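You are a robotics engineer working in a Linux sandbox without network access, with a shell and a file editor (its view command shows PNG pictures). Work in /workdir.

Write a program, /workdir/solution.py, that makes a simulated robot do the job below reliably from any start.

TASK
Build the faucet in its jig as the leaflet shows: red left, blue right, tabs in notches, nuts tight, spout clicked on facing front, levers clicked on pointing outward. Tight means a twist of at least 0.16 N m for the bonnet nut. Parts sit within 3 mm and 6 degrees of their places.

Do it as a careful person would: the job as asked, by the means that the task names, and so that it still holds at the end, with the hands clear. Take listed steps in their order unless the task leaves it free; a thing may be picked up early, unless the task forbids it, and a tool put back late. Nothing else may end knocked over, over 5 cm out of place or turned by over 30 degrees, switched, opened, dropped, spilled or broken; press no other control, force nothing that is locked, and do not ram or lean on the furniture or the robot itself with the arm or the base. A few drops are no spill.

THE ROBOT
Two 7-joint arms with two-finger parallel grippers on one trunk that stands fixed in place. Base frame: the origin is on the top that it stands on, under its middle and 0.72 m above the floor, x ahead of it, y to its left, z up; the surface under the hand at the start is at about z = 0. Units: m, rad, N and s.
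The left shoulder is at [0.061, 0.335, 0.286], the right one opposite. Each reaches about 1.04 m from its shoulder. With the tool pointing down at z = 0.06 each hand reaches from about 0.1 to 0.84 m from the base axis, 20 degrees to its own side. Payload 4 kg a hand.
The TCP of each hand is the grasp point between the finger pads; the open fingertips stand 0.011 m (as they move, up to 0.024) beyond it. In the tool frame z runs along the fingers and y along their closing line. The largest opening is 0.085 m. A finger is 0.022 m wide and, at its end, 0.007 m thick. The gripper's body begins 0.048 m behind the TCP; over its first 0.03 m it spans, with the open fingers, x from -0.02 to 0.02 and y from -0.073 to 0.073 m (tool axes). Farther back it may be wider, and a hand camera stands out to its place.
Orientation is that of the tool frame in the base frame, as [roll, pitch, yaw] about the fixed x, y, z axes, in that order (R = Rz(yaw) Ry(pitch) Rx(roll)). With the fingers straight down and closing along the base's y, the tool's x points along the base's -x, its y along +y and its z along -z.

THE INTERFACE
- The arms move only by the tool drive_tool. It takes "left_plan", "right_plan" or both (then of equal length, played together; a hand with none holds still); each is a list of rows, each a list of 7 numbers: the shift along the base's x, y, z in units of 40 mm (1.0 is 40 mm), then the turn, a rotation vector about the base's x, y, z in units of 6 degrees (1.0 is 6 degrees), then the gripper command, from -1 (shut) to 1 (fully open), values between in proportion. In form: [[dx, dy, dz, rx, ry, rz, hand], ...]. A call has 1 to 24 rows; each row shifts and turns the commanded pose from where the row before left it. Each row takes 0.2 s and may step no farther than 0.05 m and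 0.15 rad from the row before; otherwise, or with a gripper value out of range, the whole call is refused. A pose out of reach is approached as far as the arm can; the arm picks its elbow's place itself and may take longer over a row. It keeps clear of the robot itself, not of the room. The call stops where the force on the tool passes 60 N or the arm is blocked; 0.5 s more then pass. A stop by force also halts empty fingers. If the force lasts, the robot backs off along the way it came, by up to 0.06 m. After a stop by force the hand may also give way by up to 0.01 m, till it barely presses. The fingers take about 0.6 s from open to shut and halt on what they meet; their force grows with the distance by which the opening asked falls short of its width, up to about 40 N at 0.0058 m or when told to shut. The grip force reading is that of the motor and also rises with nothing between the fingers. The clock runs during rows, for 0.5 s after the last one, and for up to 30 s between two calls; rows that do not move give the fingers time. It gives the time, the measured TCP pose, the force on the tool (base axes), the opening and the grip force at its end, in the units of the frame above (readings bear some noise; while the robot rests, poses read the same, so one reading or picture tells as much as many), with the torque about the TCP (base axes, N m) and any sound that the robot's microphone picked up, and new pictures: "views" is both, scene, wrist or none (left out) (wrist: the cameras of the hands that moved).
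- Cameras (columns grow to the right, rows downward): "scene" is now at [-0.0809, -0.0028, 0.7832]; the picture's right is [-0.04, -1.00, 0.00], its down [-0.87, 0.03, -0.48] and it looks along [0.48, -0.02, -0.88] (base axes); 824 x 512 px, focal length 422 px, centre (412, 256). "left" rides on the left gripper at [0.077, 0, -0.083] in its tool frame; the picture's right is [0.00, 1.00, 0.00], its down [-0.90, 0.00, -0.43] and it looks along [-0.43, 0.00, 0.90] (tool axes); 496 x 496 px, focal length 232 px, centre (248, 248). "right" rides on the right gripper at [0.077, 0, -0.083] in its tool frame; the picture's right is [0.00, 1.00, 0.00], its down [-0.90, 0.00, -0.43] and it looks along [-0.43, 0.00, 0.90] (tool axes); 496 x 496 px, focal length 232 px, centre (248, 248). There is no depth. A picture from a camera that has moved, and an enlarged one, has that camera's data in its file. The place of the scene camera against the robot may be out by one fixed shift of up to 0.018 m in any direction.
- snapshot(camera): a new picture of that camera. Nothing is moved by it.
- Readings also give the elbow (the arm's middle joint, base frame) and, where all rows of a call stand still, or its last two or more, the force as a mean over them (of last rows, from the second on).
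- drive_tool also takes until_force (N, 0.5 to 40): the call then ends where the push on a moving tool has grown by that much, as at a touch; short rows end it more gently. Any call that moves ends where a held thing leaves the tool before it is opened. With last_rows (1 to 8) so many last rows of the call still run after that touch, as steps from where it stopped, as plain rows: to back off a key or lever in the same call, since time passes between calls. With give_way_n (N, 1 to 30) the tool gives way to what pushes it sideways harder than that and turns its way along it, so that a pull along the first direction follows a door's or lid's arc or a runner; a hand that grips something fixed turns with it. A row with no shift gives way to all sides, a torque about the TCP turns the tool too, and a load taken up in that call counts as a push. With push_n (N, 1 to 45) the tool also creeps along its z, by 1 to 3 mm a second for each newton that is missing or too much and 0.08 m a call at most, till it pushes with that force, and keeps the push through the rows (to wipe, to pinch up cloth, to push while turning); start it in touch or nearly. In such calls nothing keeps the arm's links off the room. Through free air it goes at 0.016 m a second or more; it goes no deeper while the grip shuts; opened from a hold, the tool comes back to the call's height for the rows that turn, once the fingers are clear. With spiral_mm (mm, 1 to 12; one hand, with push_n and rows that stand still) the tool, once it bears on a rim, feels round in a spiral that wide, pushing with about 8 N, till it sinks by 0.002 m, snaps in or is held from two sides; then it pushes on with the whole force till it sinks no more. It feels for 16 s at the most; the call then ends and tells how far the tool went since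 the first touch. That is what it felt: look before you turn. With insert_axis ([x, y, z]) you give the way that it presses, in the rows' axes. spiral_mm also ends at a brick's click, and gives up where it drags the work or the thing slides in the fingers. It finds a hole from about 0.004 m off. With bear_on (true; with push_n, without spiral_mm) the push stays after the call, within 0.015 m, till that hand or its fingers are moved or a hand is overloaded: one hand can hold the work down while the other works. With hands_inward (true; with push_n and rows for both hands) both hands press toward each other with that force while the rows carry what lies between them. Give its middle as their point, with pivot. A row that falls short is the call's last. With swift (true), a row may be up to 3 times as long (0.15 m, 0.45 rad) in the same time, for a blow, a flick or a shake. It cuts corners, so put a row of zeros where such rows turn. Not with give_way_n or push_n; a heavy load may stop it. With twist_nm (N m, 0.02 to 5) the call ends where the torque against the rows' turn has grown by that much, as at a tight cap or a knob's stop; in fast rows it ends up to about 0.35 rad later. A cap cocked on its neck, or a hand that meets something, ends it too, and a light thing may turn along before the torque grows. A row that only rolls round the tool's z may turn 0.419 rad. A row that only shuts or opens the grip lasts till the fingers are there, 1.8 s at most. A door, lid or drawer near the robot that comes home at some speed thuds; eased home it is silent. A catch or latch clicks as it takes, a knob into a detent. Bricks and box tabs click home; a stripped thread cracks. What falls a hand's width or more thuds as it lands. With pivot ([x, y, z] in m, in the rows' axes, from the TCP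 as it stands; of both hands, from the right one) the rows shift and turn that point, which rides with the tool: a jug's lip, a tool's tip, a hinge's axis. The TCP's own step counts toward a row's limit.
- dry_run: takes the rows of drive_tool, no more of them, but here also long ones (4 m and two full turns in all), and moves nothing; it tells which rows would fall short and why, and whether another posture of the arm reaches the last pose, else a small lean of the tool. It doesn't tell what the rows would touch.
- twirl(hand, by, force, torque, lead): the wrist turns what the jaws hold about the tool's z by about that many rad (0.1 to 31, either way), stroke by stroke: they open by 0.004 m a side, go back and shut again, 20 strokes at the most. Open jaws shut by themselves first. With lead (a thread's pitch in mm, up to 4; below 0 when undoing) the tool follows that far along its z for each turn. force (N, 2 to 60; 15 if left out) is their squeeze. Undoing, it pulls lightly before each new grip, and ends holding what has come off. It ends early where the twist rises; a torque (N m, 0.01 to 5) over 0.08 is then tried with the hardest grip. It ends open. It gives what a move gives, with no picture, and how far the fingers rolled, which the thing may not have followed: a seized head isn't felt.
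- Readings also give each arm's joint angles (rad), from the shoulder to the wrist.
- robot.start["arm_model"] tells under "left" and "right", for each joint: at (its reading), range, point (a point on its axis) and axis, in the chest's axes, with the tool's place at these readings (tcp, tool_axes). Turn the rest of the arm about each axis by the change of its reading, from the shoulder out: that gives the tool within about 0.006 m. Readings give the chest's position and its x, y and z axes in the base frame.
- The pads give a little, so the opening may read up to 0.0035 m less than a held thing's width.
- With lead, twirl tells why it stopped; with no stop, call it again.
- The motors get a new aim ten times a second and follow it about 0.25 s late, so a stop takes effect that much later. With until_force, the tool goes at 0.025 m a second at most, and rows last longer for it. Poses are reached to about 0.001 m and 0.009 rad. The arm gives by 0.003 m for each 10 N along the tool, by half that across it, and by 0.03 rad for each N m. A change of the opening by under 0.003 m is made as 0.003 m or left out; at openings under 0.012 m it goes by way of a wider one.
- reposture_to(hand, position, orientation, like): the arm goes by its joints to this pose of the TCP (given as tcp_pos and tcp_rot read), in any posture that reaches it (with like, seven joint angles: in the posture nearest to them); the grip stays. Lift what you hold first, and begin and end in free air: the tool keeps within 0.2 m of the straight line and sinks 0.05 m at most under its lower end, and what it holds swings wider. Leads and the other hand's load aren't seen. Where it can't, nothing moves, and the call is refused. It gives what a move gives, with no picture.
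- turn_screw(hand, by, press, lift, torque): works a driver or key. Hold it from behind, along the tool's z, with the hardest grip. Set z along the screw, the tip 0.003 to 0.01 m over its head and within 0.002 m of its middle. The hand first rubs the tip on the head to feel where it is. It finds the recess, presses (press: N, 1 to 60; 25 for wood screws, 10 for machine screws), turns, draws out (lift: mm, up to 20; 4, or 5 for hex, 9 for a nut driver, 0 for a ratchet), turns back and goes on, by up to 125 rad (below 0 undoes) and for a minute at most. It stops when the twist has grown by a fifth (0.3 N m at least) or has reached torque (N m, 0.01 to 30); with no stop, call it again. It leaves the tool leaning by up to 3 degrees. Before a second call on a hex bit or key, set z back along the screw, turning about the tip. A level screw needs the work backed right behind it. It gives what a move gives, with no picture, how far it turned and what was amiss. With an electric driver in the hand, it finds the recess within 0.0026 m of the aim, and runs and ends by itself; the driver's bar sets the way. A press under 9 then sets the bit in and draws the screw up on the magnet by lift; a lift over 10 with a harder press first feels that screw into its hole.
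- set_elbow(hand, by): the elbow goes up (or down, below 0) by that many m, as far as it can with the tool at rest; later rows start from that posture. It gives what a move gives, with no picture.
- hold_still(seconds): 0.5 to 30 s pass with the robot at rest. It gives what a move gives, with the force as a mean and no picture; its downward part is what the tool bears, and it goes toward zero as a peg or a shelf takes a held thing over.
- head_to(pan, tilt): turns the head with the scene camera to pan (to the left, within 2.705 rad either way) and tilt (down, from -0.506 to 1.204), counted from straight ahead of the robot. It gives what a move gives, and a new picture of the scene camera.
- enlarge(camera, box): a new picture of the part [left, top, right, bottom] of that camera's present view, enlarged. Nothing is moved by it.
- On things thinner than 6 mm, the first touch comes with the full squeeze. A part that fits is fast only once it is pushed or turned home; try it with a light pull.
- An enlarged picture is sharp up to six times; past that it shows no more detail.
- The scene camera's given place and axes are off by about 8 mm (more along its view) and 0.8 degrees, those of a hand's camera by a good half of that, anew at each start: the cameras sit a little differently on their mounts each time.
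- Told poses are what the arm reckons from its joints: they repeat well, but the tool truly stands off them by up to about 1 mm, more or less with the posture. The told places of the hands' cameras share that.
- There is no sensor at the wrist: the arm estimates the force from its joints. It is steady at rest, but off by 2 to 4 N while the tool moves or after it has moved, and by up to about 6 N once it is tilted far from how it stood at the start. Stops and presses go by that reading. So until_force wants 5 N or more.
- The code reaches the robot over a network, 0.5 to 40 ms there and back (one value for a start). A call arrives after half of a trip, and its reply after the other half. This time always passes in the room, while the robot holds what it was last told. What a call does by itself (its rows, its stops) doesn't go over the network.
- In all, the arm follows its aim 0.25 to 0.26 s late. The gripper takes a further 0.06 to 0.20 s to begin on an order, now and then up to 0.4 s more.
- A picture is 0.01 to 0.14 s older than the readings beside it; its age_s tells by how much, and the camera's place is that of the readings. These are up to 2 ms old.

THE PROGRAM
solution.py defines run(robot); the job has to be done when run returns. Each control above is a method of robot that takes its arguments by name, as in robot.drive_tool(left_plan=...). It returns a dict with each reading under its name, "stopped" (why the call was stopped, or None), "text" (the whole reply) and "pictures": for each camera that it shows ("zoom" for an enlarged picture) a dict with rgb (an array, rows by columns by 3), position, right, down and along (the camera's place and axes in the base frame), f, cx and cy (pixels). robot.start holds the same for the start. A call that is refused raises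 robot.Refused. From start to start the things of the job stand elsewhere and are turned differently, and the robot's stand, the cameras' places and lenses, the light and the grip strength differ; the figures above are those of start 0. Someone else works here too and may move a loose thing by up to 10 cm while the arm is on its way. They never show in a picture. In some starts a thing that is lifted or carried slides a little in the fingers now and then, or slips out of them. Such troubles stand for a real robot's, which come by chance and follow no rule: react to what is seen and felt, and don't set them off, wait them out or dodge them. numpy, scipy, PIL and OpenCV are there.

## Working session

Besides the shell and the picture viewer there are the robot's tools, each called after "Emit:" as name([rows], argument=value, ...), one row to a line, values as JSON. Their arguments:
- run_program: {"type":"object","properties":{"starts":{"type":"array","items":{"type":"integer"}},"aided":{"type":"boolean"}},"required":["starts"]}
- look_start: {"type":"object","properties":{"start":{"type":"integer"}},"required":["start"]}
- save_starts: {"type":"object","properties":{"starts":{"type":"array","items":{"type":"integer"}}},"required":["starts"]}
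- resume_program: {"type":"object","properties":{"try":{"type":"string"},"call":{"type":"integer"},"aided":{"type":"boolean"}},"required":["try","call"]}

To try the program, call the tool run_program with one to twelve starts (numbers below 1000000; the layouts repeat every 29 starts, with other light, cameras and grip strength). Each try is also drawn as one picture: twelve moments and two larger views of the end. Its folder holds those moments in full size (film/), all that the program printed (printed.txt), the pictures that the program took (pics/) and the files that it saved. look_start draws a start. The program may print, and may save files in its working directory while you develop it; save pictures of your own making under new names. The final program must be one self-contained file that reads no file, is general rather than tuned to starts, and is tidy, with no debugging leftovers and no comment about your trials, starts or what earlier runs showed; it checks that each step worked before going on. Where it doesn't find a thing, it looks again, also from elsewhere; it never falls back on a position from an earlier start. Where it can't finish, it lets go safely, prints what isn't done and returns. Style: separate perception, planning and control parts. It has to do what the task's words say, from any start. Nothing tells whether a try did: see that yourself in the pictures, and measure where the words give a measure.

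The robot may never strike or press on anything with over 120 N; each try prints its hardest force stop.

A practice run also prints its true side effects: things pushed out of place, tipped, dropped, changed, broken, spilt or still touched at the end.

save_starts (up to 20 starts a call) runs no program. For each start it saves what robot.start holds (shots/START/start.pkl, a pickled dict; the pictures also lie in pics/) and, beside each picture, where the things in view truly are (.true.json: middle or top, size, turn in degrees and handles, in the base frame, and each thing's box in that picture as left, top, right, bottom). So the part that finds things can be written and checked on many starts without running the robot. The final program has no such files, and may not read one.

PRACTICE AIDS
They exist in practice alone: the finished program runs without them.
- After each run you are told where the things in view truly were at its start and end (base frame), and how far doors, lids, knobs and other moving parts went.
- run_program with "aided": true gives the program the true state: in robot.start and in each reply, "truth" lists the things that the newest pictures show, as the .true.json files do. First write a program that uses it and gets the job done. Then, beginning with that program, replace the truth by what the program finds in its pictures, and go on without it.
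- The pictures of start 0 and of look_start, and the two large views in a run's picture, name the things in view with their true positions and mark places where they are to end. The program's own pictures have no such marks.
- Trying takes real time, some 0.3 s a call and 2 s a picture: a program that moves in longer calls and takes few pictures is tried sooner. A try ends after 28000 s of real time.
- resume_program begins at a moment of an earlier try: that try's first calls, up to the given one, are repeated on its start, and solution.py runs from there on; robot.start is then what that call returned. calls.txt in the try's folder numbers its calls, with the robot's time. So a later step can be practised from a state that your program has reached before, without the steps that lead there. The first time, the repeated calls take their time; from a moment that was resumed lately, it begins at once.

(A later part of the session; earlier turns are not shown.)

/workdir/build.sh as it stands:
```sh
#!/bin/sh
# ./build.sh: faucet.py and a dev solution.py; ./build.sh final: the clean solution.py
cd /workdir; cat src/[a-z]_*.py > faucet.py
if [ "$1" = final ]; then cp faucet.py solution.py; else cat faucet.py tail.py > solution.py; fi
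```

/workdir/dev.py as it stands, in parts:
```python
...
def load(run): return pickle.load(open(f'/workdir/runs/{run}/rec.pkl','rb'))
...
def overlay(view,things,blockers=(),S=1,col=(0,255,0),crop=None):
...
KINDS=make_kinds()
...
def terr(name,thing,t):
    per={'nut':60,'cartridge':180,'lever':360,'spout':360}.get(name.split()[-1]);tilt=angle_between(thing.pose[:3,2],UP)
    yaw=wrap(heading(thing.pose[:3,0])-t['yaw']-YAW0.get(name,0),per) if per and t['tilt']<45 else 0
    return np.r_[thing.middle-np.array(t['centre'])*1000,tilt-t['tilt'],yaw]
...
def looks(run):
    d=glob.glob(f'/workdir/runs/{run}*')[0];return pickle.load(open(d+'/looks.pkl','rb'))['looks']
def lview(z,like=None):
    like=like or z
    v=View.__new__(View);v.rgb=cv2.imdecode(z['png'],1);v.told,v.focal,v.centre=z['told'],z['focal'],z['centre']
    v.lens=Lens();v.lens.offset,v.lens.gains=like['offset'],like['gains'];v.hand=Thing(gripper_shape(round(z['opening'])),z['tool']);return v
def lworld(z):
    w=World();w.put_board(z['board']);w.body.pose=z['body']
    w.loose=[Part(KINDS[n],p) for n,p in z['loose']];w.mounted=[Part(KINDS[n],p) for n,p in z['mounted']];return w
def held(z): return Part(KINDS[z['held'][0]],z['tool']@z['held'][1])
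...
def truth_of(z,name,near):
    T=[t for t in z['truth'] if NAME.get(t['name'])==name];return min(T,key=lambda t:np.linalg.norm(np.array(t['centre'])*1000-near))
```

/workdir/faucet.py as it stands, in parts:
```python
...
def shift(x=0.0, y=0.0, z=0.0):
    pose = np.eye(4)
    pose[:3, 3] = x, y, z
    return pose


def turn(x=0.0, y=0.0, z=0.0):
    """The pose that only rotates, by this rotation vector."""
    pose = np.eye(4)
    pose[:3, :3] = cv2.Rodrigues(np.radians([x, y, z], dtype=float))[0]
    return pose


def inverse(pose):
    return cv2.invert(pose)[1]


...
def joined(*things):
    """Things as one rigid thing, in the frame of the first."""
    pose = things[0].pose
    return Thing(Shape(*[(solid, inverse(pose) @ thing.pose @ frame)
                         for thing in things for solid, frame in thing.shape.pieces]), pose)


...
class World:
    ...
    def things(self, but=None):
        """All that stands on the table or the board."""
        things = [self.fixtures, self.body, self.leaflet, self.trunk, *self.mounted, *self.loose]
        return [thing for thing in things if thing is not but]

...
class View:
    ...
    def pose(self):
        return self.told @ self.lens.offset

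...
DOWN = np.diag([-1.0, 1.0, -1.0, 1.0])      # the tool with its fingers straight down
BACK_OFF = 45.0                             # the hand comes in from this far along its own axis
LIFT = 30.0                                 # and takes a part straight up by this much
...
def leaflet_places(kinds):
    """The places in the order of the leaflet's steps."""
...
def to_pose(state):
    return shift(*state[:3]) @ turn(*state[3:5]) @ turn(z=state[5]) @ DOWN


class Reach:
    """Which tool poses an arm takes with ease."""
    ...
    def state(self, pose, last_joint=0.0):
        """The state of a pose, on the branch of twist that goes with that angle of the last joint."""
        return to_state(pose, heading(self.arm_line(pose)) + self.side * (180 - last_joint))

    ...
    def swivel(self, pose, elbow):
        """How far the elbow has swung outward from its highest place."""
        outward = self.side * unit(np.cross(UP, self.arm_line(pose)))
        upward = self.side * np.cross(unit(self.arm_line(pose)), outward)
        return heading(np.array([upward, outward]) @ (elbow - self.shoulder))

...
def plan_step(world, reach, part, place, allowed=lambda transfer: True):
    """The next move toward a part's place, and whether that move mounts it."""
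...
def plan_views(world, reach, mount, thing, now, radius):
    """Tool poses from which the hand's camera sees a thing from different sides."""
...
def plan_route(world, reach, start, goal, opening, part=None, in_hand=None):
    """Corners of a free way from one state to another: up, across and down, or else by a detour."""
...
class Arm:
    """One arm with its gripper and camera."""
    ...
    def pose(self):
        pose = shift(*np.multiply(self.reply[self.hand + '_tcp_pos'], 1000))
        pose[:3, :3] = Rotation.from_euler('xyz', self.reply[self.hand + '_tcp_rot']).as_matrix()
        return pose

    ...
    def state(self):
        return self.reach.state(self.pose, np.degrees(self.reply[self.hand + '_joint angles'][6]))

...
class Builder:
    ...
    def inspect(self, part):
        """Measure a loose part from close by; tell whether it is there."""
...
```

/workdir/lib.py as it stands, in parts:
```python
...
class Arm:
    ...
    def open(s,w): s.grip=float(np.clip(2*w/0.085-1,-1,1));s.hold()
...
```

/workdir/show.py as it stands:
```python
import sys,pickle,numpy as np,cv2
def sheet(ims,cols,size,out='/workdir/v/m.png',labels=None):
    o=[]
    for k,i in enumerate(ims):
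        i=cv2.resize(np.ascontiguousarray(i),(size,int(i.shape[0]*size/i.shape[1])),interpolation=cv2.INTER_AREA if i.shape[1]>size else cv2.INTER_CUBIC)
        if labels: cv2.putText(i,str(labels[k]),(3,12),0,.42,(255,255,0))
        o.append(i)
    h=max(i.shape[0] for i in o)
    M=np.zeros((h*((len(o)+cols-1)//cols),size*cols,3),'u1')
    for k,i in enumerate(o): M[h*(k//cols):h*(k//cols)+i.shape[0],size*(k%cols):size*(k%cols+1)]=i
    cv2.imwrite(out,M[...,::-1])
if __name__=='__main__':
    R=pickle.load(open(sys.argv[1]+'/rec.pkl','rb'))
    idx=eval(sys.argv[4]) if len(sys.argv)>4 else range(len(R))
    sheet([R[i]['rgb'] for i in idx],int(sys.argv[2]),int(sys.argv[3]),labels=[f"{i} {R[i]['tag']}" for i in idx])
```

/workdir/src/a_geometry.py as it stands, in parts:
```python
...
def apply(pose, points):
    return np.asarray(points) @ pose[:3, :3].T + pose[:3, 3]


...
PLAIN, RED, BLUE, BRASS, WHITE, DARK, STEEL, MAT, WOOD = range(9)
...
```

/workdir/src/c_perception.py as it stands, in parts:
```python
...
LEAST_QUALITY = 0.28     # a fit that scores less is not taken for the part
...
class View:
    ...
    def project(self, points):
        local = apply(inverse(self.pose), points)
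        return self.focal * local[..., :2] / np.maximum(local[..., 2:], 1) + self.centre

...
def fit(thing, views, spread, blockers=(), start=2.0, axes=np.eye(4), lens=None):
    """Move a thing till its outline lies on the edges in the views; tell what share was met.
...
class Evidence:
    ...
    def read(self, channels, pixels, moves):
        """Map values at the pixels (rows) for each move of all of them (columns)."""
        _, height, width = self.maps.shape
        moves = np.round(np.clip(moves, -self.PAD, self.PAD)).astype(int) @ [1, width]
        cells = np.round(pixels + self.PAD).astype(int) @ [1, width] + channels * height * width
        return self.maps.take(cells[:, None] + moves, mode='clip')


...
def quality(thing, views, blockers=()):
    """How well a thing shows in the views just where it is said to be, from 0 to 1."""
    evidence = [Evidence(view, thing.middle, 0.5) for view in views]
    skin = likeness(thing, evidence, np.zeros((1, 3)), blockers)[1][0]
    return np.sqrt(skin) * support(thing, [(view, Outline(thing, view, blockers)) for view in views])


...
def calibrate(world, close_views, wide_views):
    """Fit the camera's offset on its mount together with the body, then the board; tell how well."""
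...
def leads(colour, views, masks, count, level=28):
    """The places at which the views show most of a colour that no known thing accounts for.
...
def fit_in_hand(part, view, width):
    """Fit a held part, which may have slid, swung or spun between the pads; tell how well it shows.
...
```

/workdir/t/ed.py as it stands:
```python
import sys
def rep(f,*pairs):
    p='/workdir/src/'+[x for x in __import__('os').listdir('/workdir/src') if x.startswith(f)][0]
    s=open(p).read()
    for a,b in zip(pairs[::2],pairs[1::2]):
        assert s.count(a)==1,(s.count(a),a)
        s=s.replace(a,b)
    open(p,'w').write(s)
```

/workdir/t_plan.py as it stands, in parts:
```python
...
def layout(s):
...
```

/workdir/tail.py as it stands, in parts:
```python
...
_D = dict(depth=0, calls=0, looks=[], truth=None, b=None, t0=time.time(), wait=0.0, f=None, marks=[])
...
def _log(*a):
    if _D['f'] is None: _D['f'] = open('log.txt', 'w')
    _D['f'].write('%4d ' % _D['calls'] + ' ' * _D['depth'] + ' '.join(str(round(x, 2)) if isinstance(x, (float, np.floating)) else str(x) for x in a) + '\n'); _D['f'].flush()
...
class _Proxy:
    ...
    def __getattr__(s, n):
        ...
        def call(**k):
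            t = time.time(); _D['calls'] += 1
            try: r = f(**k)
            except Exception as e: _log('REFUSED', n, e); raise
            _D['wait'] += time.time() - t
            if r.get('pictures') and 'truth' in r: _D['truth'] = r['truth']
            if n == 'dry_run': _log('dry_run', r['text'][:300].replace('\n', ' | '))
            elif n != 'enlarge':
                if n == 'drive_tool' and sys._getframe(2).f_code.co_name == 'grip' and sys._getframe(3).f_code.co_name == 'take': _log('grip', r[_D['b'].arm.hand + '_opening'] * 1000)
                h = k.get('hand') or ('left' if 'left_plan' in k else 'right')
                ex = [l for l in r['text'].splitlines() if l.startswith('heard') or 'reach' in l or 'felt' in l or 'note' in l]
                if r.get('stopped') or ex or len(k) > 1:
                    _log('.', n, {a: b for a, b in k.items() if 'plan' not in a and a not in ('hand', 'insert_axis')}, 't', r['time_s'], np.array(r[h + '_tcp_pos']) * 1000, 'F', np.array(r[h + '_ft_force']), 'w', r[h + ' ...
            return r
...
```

```bash
cd /workdir && export OPENBLAS_NUM_THREADS=1 PYTHONPATH=$PYTHONPATH:/workdir; grep -h "plan_route NONE" runs/023*/log.txt | cut -c1-150 | sort -k4 -u | head -30; cat > t/t_route2.py <<'E'
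from dev import *
from t_plan import layout
import faucet
n=[0]
_sw=faucet.shortest_way
def sw(*a):
    r=_sw(*a);n[0]+=1;return r
faucet.shortest_way=sw
for s in map(int,sys.argv[1:]):
    w=layout(s);st=pickle.load(open(f'shots/{s}/start.pkl','rb'));hand='left' if w.body.pose[1,1]<0 else 'right';reach=Reach(st,hand);out=[];t0=time.time()
    class R: start=st
    arm=Arm(R,hand,st);now=reach.state(w.body.pose@shift(z=200)@turn(z=10)@DOWN)
    def go(T,op,what,part=None,ih=None):
        global now
        t=time.time();k=n[0];g=reach.state(T);r=plan_route(w,reach,now,g,op,part,ih)
        if r is None: out.append(f'NOROUTE {what} {now} {g} {time.time()-t:.1f}s')
        elif n[0]>k: out.append(f'detour {what} {len(r)} {time.time()-t:.1f}s')
        if r is not None or 'view' not in what: now=g
    for place in leaflet_places(KINDS):
        c=[p for p in w.loose if p.kind is place.kind]
        if not c: out.append(place.name+' unseen');continue
        part=min(c,key=lambda p:np.linalg.norm(p.middle-(w.body.pose@place.home)[:3,3]));o=''
        for k in range(4):
            V=plan_views(w,reach,arm.mount,part,to_pose(now),part.shape.radius+22)
            if len(V)<2: out.append(f'{place.name} views {len(V)}')
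            for T in V: go(T,85,'view '+place.name)
            tr,m=plan_step(w,reach,part,place)
            if tr is None: o+=' NONE';break
            T=part.pose@tr.grasp.pose;go(T@shift(z=-BACK_OFF),tr.opening,'to '+place.name)
            now=reach.state(shift(z=LIFT)@T);G=tr.goal@tr.grasp.pose
            go(shift(z=place.entry+12 if m else 25)@G,tr.grasp.width,'carry '+place.name,part,inverse(tr.grasp.pose))
            now=reach.state(G@shift(z=-BACK_OFF))
            if not m or tr.cost>6 or k: o+=f" {'M' if m else 'S'}{tr.cost:.0f}"
            part.pose=tr.goal;part.staged=True
            if m: break
        part.pose=w.body.pose@place.home;sc=joined(part,w.body)
        for T in plan_views(w,reach,arm.mount,sc,to_pose(now),sc.shape.radius+4): go(T,85,'view ex '+place.name)
        w.loose.remove(part);w.mounted.append(part)
        if o: out.append(place.name+o)
    print(s,round(time.time()-t0),'; '.join(out),flush=True)
E
(timeout 570 python t/t_route2.py $(seq 0 2 28) > t/o1 2>&1 &) ; timeout 570 python t/t_route2.py $(seq 1 2 27) > t/o2 2>&1; sleep 5; cat t/o1 t/o2 | sort -n | cut -c1-420
```

```text
 309    <plan_route NONE [   7.8 -177.7  185.     0.    -0.   -90. ] [104.8 -82.6  85.4  -0.    0.  -89.8] 
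  71    <plan_route NONE [  60.6  -82.8  184.7    0.    -0.1 -210.4] [-130.2 -129.5  185.     0.    -0.  -180. ] 
  54    <plan_route NONE [ -74.7 -147.1  185.     0.    -0.  -150. ] [  73.5 -136.4  106.4   -9.1    4.3 -115.1] 
 232    <plan_route NONE [ 114.9  -17.7   86.3   15.    26.  -210. ] [ 479.1 -201.7   54.5  -15.    26.  -150. ] 
 222    <plan_route NONE [ 152.2   36.   185.     0.    -0.  -210. ] [   8.2 -108.   185.     0.    -0.  -180. ] 
 338    <plan_route NONE [ 153.1   35.7  185.     0.    -0.  -210. ] [   9.1 -108.3  185.     0.    -0.  -180. ] 
 455    <plan_route NONE [ 159.6  -43.4  185.     0.    -0.  -120. ] [111.6  52.6 185.    0.   -0.  -90. ] 
 274    <plan_route NONE [ 331.5   33.6  185.     0.    -0.  -210. ] [ -62.6 -153.2  185.     0.    -0.  -180. ] 
 274    <plan_route NONE [ 331.5   33.6  185.     0.    -0.  -210. ] [-206.6 -153.2  185.     0.    -0.  -150. ] 
 115    <plan_route NONE [-129.6 -127.8  184.3   -0.2    0.2 -119.7] [ 13.6 -82.2  66.3   0.   -0.3  90.1] 
 146    <plan_route NONE [-129.7 -130.2  185.     0.    -0.  -120. ] [ 14.1 -82.1  67.2  -0.    0.2  90.1] 
 274    <plan_route NONE [-206.6  -57.2  185.     0.    -0.  -210. ] [ 379.6  -61.9  250.1   -0.2    0.2 -269.3] 
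 274    <plan_route NONE [-206.6 -105.2  185.     0.    -0.  -150. ] [ 379.6  -61.9  250.1   -0.2    0.2 -269.3] 
0 73 right cartridge S22 S7 M0; detour to left nut 2 0.1s; detour carry right nut 2 0.3s; right nut S5 M1
1 62 
2 69 collar S3 M4
3 65 right nut S1 M1; left lever M8
4 66 
5 64 
6 61 
7 65 detour to left cartridge 2 0.2s; detour carry right nut 2 0.2s; right nut S5 M1; collar S2 M4
8 62 detour to left lever 2 0.1s; detour carry left lever 2 0.1s; left lever S5 M0
9 63 detour to right cartridge 2 0.1s; detour to left nut 2 0.1s; detour carry right nut 2 0.2s; right nut S5 M1; left lever S5 M2
10 72 right cartridge S17 S8 M1; right lever S5 M2
11 67 right cartridge S6 M0; right lever M7
12 64 right nut S1 M1
13 69 collar S7 M4
14 65 
15 74 right cartridge S19 S7 M1
```

```bash
cd /workdir && export OPENBLAS_NUM_THREADS=1 PYTHONPATH=$PYTHONPATH:/workdir; cat > t/t_thr.py <<'E'
from dev import *
import collections
S=collections.defaultdict(list)
for d in sys.argv[1:]:
    L=pickle.load(open(d+'/looks.pkl','rb'))['looks']
    z=L[10];w=lworld(z);V=[lview(x,z) for x in L[:10]]
    for v in V: v.lens=V[0].lens
    S['calib'].append(round(calibrate(w,V[6:],V[:6]),2))
    for i,z in enumerate(L):
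        if not z['truth']: continue
        if 'look_in_hand' in z['tag'] and z['held']:
            p=held(z);v=lview(z);sh=fit_in_hand(p,v,z['opening'])
            try: e=terr(p.kind.name,p,truth_of(z,p.kind.name,p.middle))
            except ValueError: continue
            S['hand '+p.kind.name.split()[-1]].append(round(sh,2))
            if np.linalg.norm(e[:3])>(2.2 if p.kind.name!='spout' else 3.5) or abs(e[3])>2.5 or abs(e[4])>2.5: print(d,i,p.kind.name,round(sh,2),e)
        elif 'take' in z['tag']:
            w=lworld(z);v=lview(z)
            p=min(w.loose,key=lambda p:np.linalg.norm(v.project(p.middle)-np.array(v.rgb.shape[:2])/2)+np.linalg.norm(p.middle-z['tool'][:3,3])/3);o=w.things(but=p)
            try: e=terr(p.kind.name,p,truth_of(z,p.kind.name,p.middle))
            except ValueError: e=np.ones(5)*99
            fit(p,[v],[1,1,.3,.5,.5,1.5],o,start=1.5)
            S[('take ' if np.linalg.norm(e[:3])<4 else 'TAKE-ABSENT ')+p.kind.name.split()[-1]].append(round(quality(p,[v],o),2))
for k in sorted(S): s=sorted(map(float,S[k]));print(k,len(s),s[:6],s[len(s)//2],s[-1])
E
(timeout 570 python t/t_thr.py runs/023_start{0,22,24,36} > t/o1 2>&1 &) ; timeout 570 python t/t_thr.py runs/023_start{15,32,39,48} > t/o2 2>&1; sleep 15; cat t/o1 t/o2 | cut -c1-220
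```

```text
runs/023_start24 21 red cartridge 0.77 [ 0.18  0.09  0.57 -0.57  2.55]
runs/023_start24 100 red lever 0.6 [ 0.55 -0.38  0.39  2.68  0.3 ]
TAKE-ABSENT nut 1 [0.04] 0.04 0.04
calib 4 [0.64, 0.65, 0.66, 0.69] 0.66 0.69
hand bell 6 [0.77, 0.8, 0.81, 0.81, 0.82, 0.83] 0.81 0.83
hand cartridge 13 [0.67, 0.68, 0.68, 0.69, 0.7, 0.75] 0.77 0.87
hand collar 4 [0.85, 0.9, 0.91, 0.95] 0.91 0.95
hand lever 6 [0.56, 0.6, 0.6, 0.6, 0.62, 0.63] 0.6 0.63
hand nut 13 [0.65, 0.73, 0.75, 0.75, 0.77, 0.77] 0.78 0.81
hand ring 8 [0.68, 0.7, 0.76, 0.76, 0.77, 0.79] 0.77 0.82
hand rod 3 [0.78, 0.78, 0.84] 0.78 0.84
hand spout 3 [0.37, 0.41, 0.45] 0.41 0.45
take bell 7 [0.4, 0.44, 0.51, 0.52, 0.54, 0.61] 0.52 0.62
take cartridge 13 [0.55, 0.57, 0.58, 0.59, 0.67, 0.68] 0.68 0.75
take collar 4 [0.71, 0.77, 0.78, 0.79] 0.78 0.79
take lever 7 [0.54, 0.61, 0.65, 0.67, 0.68, 0.69] 0.67 0.7
take nut 13 [0.66, 0.67, 0.72, 0.72, 0.73, 0.74] 0.75 0.79
take ring 8 [0.77, 0.81, 0.84, 0.84, 0.85, 0.86] 0.85 0.9
take rod 3 [0.63, 0.71, 0.74] 0.71 0.74
take spout 3 [0.23, 0.24, 0.27] 0.24 0.27
runs/023_start15 19 blue cartridge 0.54 [-0.36  0.01  2.21 -0.28  0.  ]
runs/023_start39 63 bell 0.82 [ 1.38 -0.96  1.78  0.3   0.  ]
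runs/023_start39 88 red lever 0.65 [0.54 0.24 0.23 4.05 0.19]
calib 4 [0.58, 0.59, 0.62, 0.68] 0.62 0.68
hand bell 8 [0.75, 0.78, 0.78, 0.79, 0.82, 0.82] 0.82 0.84
hand cartridge 13 [0.54, 0.63, 0.64, 0.68, 0.72, 0.74] 0.76 0.83
hand collar 5 [0.81, 0.85, 0.87, 0.88, 0.9] 0.87 0.9
hand lever 8 [0.54, 0.61, 0.63, 0.65, 0.65, 0.65] 0.65 0.67
hand nut 10 [0.73, 0.74, 0.76, 0.76, 0.77, 0.8] 0.8 0.83
hand ring 8 [0.66, 0.68, 0.69, 0.69, 0.69, 0.7] 0.69 0.74
hand rod 3 [0.7, 0.76, 0.76] 0.76 0.76
hand spout 3 [0.38, 0.38, 0.41] 0.38 0.41
take bell 7 [0.43, 0.43, 0.44, 0.48, 0.53, 0.58] 0.48 0.65
take cartridge 13 [0.48, 0.55, 0.55, 0.61, 0.67, 0.69] 0.7 0.76
take collar 5 [0.75, 0.76, 0.79, 0.79, 0.79] 0.79 0.79
take lever 7 [0.59, 0.61, 0.61, 0.62, 0.63, 0.67] 0.62 0.69
take nut 9 [0.67, 0.69, 0.72, 0.74, 0.74, 0.74] 0.74 0.79
take ring 8 [0.83, 0.85, 0.86, 0.87, 0.88, 0.88] 0.88 0.91
take rod 3 [0.65, 0.69, 0.71] 0.69 0.71
take spout 3 [0.21, 0.26, 0.27] 0.26 0.27
```

```bash
cd /workdir && export OPENBLAS_NUM_THREADS=1 PYTHONPATH=$PYTHONPATH:/workdir; cat show.py; cat > t/a.py <<'E'
from dev import *
L=looks('023_start48');ims=[]
for i,z in enumerate(L):
    if len(z['filled'])==10:
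        w=lworld(z);v=lview(z);t=truth_of(z,'spout',np.zeros(3))
        p=[p for p in w.loose if p.kind.name=='spout'][0]
        if z['held']: p=held(z);fit_in_hand(p,v,20.8)
        else: fit(p,[v],[1,1,.3,.5,.5,1.5],[],start=1.5)
        print(i,z['tag'],t,p.middle,p.shape.low,p.shape.high,v.rgb.shape)
        im=overlay(v,[p],S=1.0);ims.append(im)
sheet(ims,3,520)
E
python t/a.py | cut -c1-500
```

```text
import sys,pickle,numpy as np,cv2
def sheet(ims,cols,size,out='/workdir/v/m.png',labels=None):
    o=[]
    for k,i in enumerate(ims):
        i=cv2.resize(np.ascontiguousarray(i),(size,int(i.shape[0]*size/i.shape[1])),interpolation=cv2.INTER_AREA if i.shape[1]>size else cv2.INTER_CUBIC)
        if labels: cv2.putText(i,str(labels[k]),(3,12),0,.42,(255,255,0))
        o.append(i)
    h=max(i.shape[0] for i in o)
    M=np.zeros((h*((len(o)+cols-1)//cols),size*cols,3),'u1')
    for k,i in enumerate(o): M[h*(k//cols):h*(k//cols)+i.shape[0],size*(k%cols):size*(k%cols+1)]=i
    cv2.imwrite(out,M[...,::-1])
if __name__=='__main__':
    R=pickle.load(open(sys.argv[1]+'/rec.pkl','rb'))
    idx=eval(sys.argv[4]) if len(sys.argv)>4 else range(len(R))
    sheet([R[i]['rgb'] for i in idx],int(sys.argv[2]),int(sys.argv[3]),labels=[f"{i} {R[i]['tag']}" for i in idx])
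79 ['fetch', 'inspect', 'close_views', 'views_from'] {'name': 'gooseneck spout', 'centre': [0.415, -0.058, 0.082], 'size': [0.024, 0.117, 0.141], 'yaw': -90.0, 'tilt': 0, 'foot_top_z': [0.012, 0.153]} [416.16 -57.02  80.14] [-11.95 -11.95   0.  ] [101.66  11.95 137.4 ] (496, 496, 3)
80 ['fetch', 'inspect', 'close_views', 'views_from'] {'name': 'gooseneck spout', 'centre': [0.415, -0.058, 0.082], 'size': [0.024, 0.117, 0.141], 'yaw': -90.0, 'tilt': 0, 'foot_top_z': [0.012, 0.153]} [415.58 -57.11  80.16] [-11.95 -11.95   0.  ] [101.66  11.95 137.4 ] (496, 496, 3)
81 ['build', 'fill', 'fetch', 'take'] {'name': 'gooseneck spout', 'centre': [0.415, -0.058, 0.082], 'size': [0.024, 0.117, 0.141], 'yaw': -90.0, 'tilt': 0, 'foot_top_z': [0.012, 0.153]} [416.05 -57.92  80.32] [-11.95 -11.95   0.  ] [101.66  11.95 137.4 ] (496, 496, 3)
82 ['fill', 'fetch', 'insert', 'look_in_hand'] {'name': 'gooseneck spout', 'centre': [0.421, 0.107, 0.183], 'size': [0.024, 0.117, 0.141], 'yaw': -180.0, 'tilt': 4, 'foot_top_z': [0.109, 0.258]} [420.7  107.59 180.8 ] [-11.95 -11.95   0.  ] [101.66  11.95 137.4 ] (496, 496, 3)
83 ['fill', 'examine', 'close_views', 'views_from'] {'name': 'gooseneck spout', 'centre': [0.419, 0.107, 0.157], 'size': [0.024, 0.117, 0.141], 'yaw': -180.0, 'tilt': 0, 'foot_top_z': [0.086, 0.227]} [419.85 107.23 155.39] [-11.95 -11.95   0.  ] [101.66  11.95 137.4 ] (496, 496, 3)
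84 ['fill', 'examine', 'close_views', 'views_from'] {'name': 'gooseneck spout', 'centre': [0.419, 0.107, 0.157], 'size': [0.024, 0.117, 0.141], 'yaw': -180.0, 'tilt': 0, 'foot_top_z': [0.086, 0.227]} [420.62 107.27 155.08] [-11.95 -11.95   0.  ] [101.66  11.95 137.4 ] (496, 496, 3)
```

View /workdir/v/m.png

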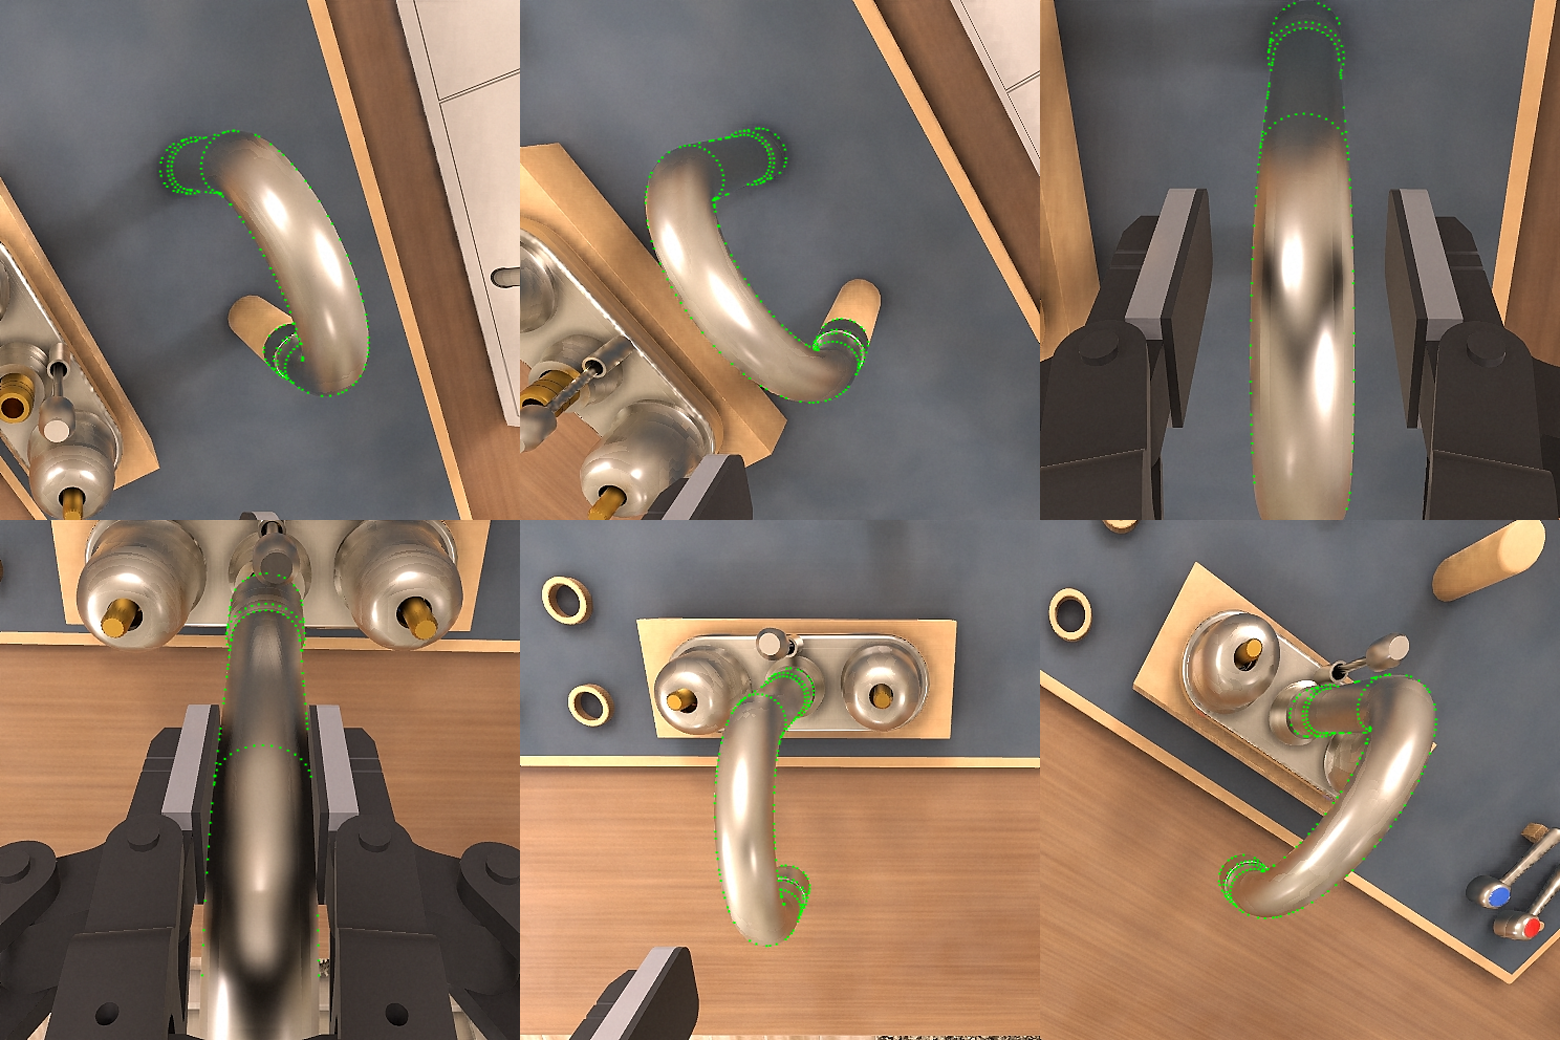

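```bash
cd /workdir && export OPENBLAS_NUM_THREADS=1 PYTHONPATH=$PYTHONPATH:/workdir; cat > t/e5.py <<'E'
from ed import rep
rep('b', "    riser = [(tube, rise + 1), (0, rise + 1)]", "    riser = [(tube, rise), (tube - 1.5, rise + 6), (0, rise + 6)]")
rep('c', '''def leads(colour, views, masks, count, level=28):
    """The places at which the views show most of a colour that no known thing accounts for.
''', '''def leads(world, colour, views, masks, count, level=28):
    """The places on the table at which the views show most of a colour that no known thing accounts for.
''')
rep('c', '''    strength = cv2.GaussianBlur(total / seen, (0, 0), 7 if colour == STEEL else 4)
''', '''    strength = cv2.GaussianBlur(total / seen, (0, 0), 7 if colour == STEEL else 4)
    strength *= (np.abs(apply(inverse(world.board.pose), cells)[..., :2] - [0, -90]) < [425, 250]).all(-1)
''')
rep('c', "(leads(colour, views, masks, count) if sought else ())", "(leads(world, colour, views, masks, count) if sought else ())")
E
cd t; python e5.py; cd ..; ./build.sh; cat > t/a.py <<'E'
from dev import *
for run in sys.argv[1:]:
  L=looks(run);out=[]
  for i,z in enumerate(L):
    if len(z['filled'])==10 and 'survey' not in z['tag'] and 'wide_views' not in z['tag']:
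        w=lworld(z);v=lview(z)
        p=[p for p in w.loose if p.kind.name=='spout']
        if not p: continue
        p=p[0];o=w.things(but=p)
        if z['held']: p=held(z);s=fit_in_hand(p,v,20.8)
        else: fit(p,[v],[1,1,.3,.5,.5,1.5],o,start=1.5);s=quality(p,[v],o)
        out.append(f"{[t for t in z['tag'] if t in ('inspect','take','examine','look_in_hand')][-1]} {s:.2f}")
  print(run,out)
E
python t/a.py 023_start{0,22,24,39,48}; python - <<'E'
import json,glob,numpy as np
from t_plan import *
P=[]
for s in range(29):
    w=layout(s)
    P+=[apply(inverse(w.board.pose),p.middle) for p in w.loose]
P=np.array(P);print(P.min(0),P.max(0))
E
```

```text
023_start0 ['inspect 0.58', 'inspect 0.51', 'take 0.35', 'look_in_hand 0.53', 'examine 0.51', 'examine 0.48']
023_start22 ['inspect 0.46', 'inspect 0.20', 'inspect 0.42', 'inspect 0.42', 'take 0.33', 'look_in_hand 0.56', 'examine 0.43', 'examine 0.45']
023_start24 ['inspect 0.53', 'inspect 0.42', 'take 0.28', 'look_in_hand 0.48', 'examine 0.43', 'examine 0.35']
023_start39 ['inspect 0.45', 'inspect 0.40', 'take 0.33', 'look_in_hand 0.48', 'examine 0.46', 'examine 0.44']
023_start48 ['inspect 0.40', 'inspect 0.44', 'take 0.35', 'look_in_hand 0.52', 'examine 0.51', 'examine 0.44']
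[-366.62 -211.01    7.52] [314.   58.   80.7]
```

```bash
cd /workdir && export OPENBLAS_NUM_THREADS=1 PYTHONPATH=$PYTHONPATH:/workdir; (timeout 560 python t/t_exam.py 023_start24 023_start39 > t/o1 2>&1 &) ; timeout 560 python t/t_exam.py 023_start48 023_start22 > t/o2 2>&1; sleep 10; cat t/o1 t/o2 | sed 's/\[[^]]*\]//g' | awk '{$1="";print}' | sort | cut -c1-100
```

```text
 "/workdir/t/t_exam.py", line 11, in <module>
 "/workdir/t/t_exam.py", line 11, in <module>
 (most recent call last):
 (most recent call last):
 collar: 0.52 0.2s | absent left bell 0.16
 collar: 0.56 0.2s | absent left bell 0.06
 left bell: 0.56 0.2s | absent right bell 0.14
 left bell: 0.58 0.1s | absent right bell 0.09
 left cartridge: 0.59 1.2s | absent right cartridge 0.13
 left cartridge: 0.64 1.2s | absent right cartridge 0.18
 left lever: 0.61 0.4s | absent right lever 0.04
 left lever: 0.65 0.4s | absent right lever 0.08
 left nut: 0.48 0.7s | absent right nut 0.10
 left nut: 0.51 0.7s | absent right nut 0.11
 left ring: 0.61 0.3s | absent right ring 0.14
 left ring: 0.70 0.3s | absent right ring 0.13
 lift rod: 0.56 0.1s | absent spout 0.10
 lift rod: 0.63 0.1s | absent spout 0.11
 list index out of range
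 list index out of range
 p:pl.error(w,p.pose))
 p:pl.error(w,p.pose))
 right bell: 0.54 0.1s | absent lift rod 0.11
 right bell: 0.59 0.2s | absent lift rod 0.09
 right cartridge: 0.62 1.2s | absent left ring 0.17
 right cartridge: 0.67 1.2s | absent left ring 0.14
 right lever: 0.63 0.4s
 right lever: 0.65 0.4s
 right nut: 0.47 0.7s | absent collar 0.17
 right nut: 0.50 0.7s | absent collar 0.16
 right ring: 0.60 0.3s | absent left nut 0.17
 right ring: 0.70 0.3s | absent left nut 0.11
 spout: 0.45 0.4s | absent left lever 0.08
 spout: 0.46 0.4s | absent left lever 0.07
```

```bash
cd /workdir && cat > t/e6.py <<'E'
from ed import rep
rep('b', "        self.staged = False          # it has been put down for a better grip\n", "        self.staged = False          # it has been put down for a better grip\n        self.misses = 0              # how often in a row the fingers have failed to take it\n")
rep('e', "least=0.8 * LEAST_QUALITY):", "least=LEAST_QUALITY):")
rep('e', "place.entry, 1.4 * LEAST_QUALITY)", "place.entry, 1.3 * LEAST_QUALITY)")
rep('e', "best = 1.2 * LEAST_QUALITY, None", "best = 1.1 * LEAST_QUALITY, None")
rep('e', "quality(part, [view], others) < 0.8 * LEAST_QUALITY", "quality(part, [view], others) < 0.6 * LEAST_QUALITY")
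rep('e', "        self.failed_grips.append(part.pose @ grasp.pose)\n", "        self.failed_grips.append(part.pose @ grasp.pose)\n        part.misses += 1\n")
rep('e', "        self.held, self.width = part, grasp.width\n", "        self.held, self.width, part.misses = part, grasp.width, 0\n")
rep('e', "        if not self.inspect(part):\n            world.loose.remove", "        if part.misses > 2 or not self.inspect(part):\n            world.loose.remove")
E
cd t; python e6.py; cd ..; python - <<'E'
s=open('tail.py').read()
s=s.replace("""                ex = [l for l""","""                b = _D['b']
                if b and b.arm and h == b.arm.hand:
                    el = np.array(r[h + '_elbow']) * 1000; P = shift(*np.array(r[h + '_tcp_pos']) * 1000); P[:3, :3] = Rotation.from_euler('xyz', r[h + '_tcp_rot']).as_matrix(); sw = b.arm.reach.swivel(P, el)
                    if n == 'set_elbow': _log('ELBOW set from', _D.get('sw'), 'to', sw, el, 'moved', (P - b.arm.pose)[:3, 3])
                    _D['sw'] = sw
                    if el[0] < _D.get('elx', -60) - 15: _D['elx'] = el[0]; _log('ELBOW back', el, sw, P[:3, 3])
                ex = [l for l""")
s=s.replace("if r.get('stopped') or ex or len(k) > 1:","if n != 'set_elbow' and (r.get('stopped') or ex or len(k) > 1):")
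open('tail.py','w').write(s)
E
./build.sh; export OPENBLAS_NUM_THREADS=1 PYTHONPATH=$PYTHONPATH:/workdir; python - <<'E'
from dev import *
st=pickle.load(open('shots/0/start.pkl','rb'));r=Reach(st,'right')
for t,e in (([420.4,-60.3,299.7,0,0,-180],[203.1,-278.2,678.1]),([420.4,-60.3,299.7,0,0,-180],[300.9,-350.1,630.1]),([72,-110,184.5,0,0,-120],[-15,-331,700]),([350,-400,400,0,0,0],[41,-458,686])):
    print(r.swivel(to_pose(np.array(t,float)),np.array(e)))
r=Reach(st,'left');print(r.swivel(to_pose(np.array([420.4,60.3,299.7,0,0,180])),np.array([300.9,350.1,630.1])))
E
```

```text
10.409260810828224
42.51576444633327
-13.390227154853333
29.13164479434776
41.99027117456798
```

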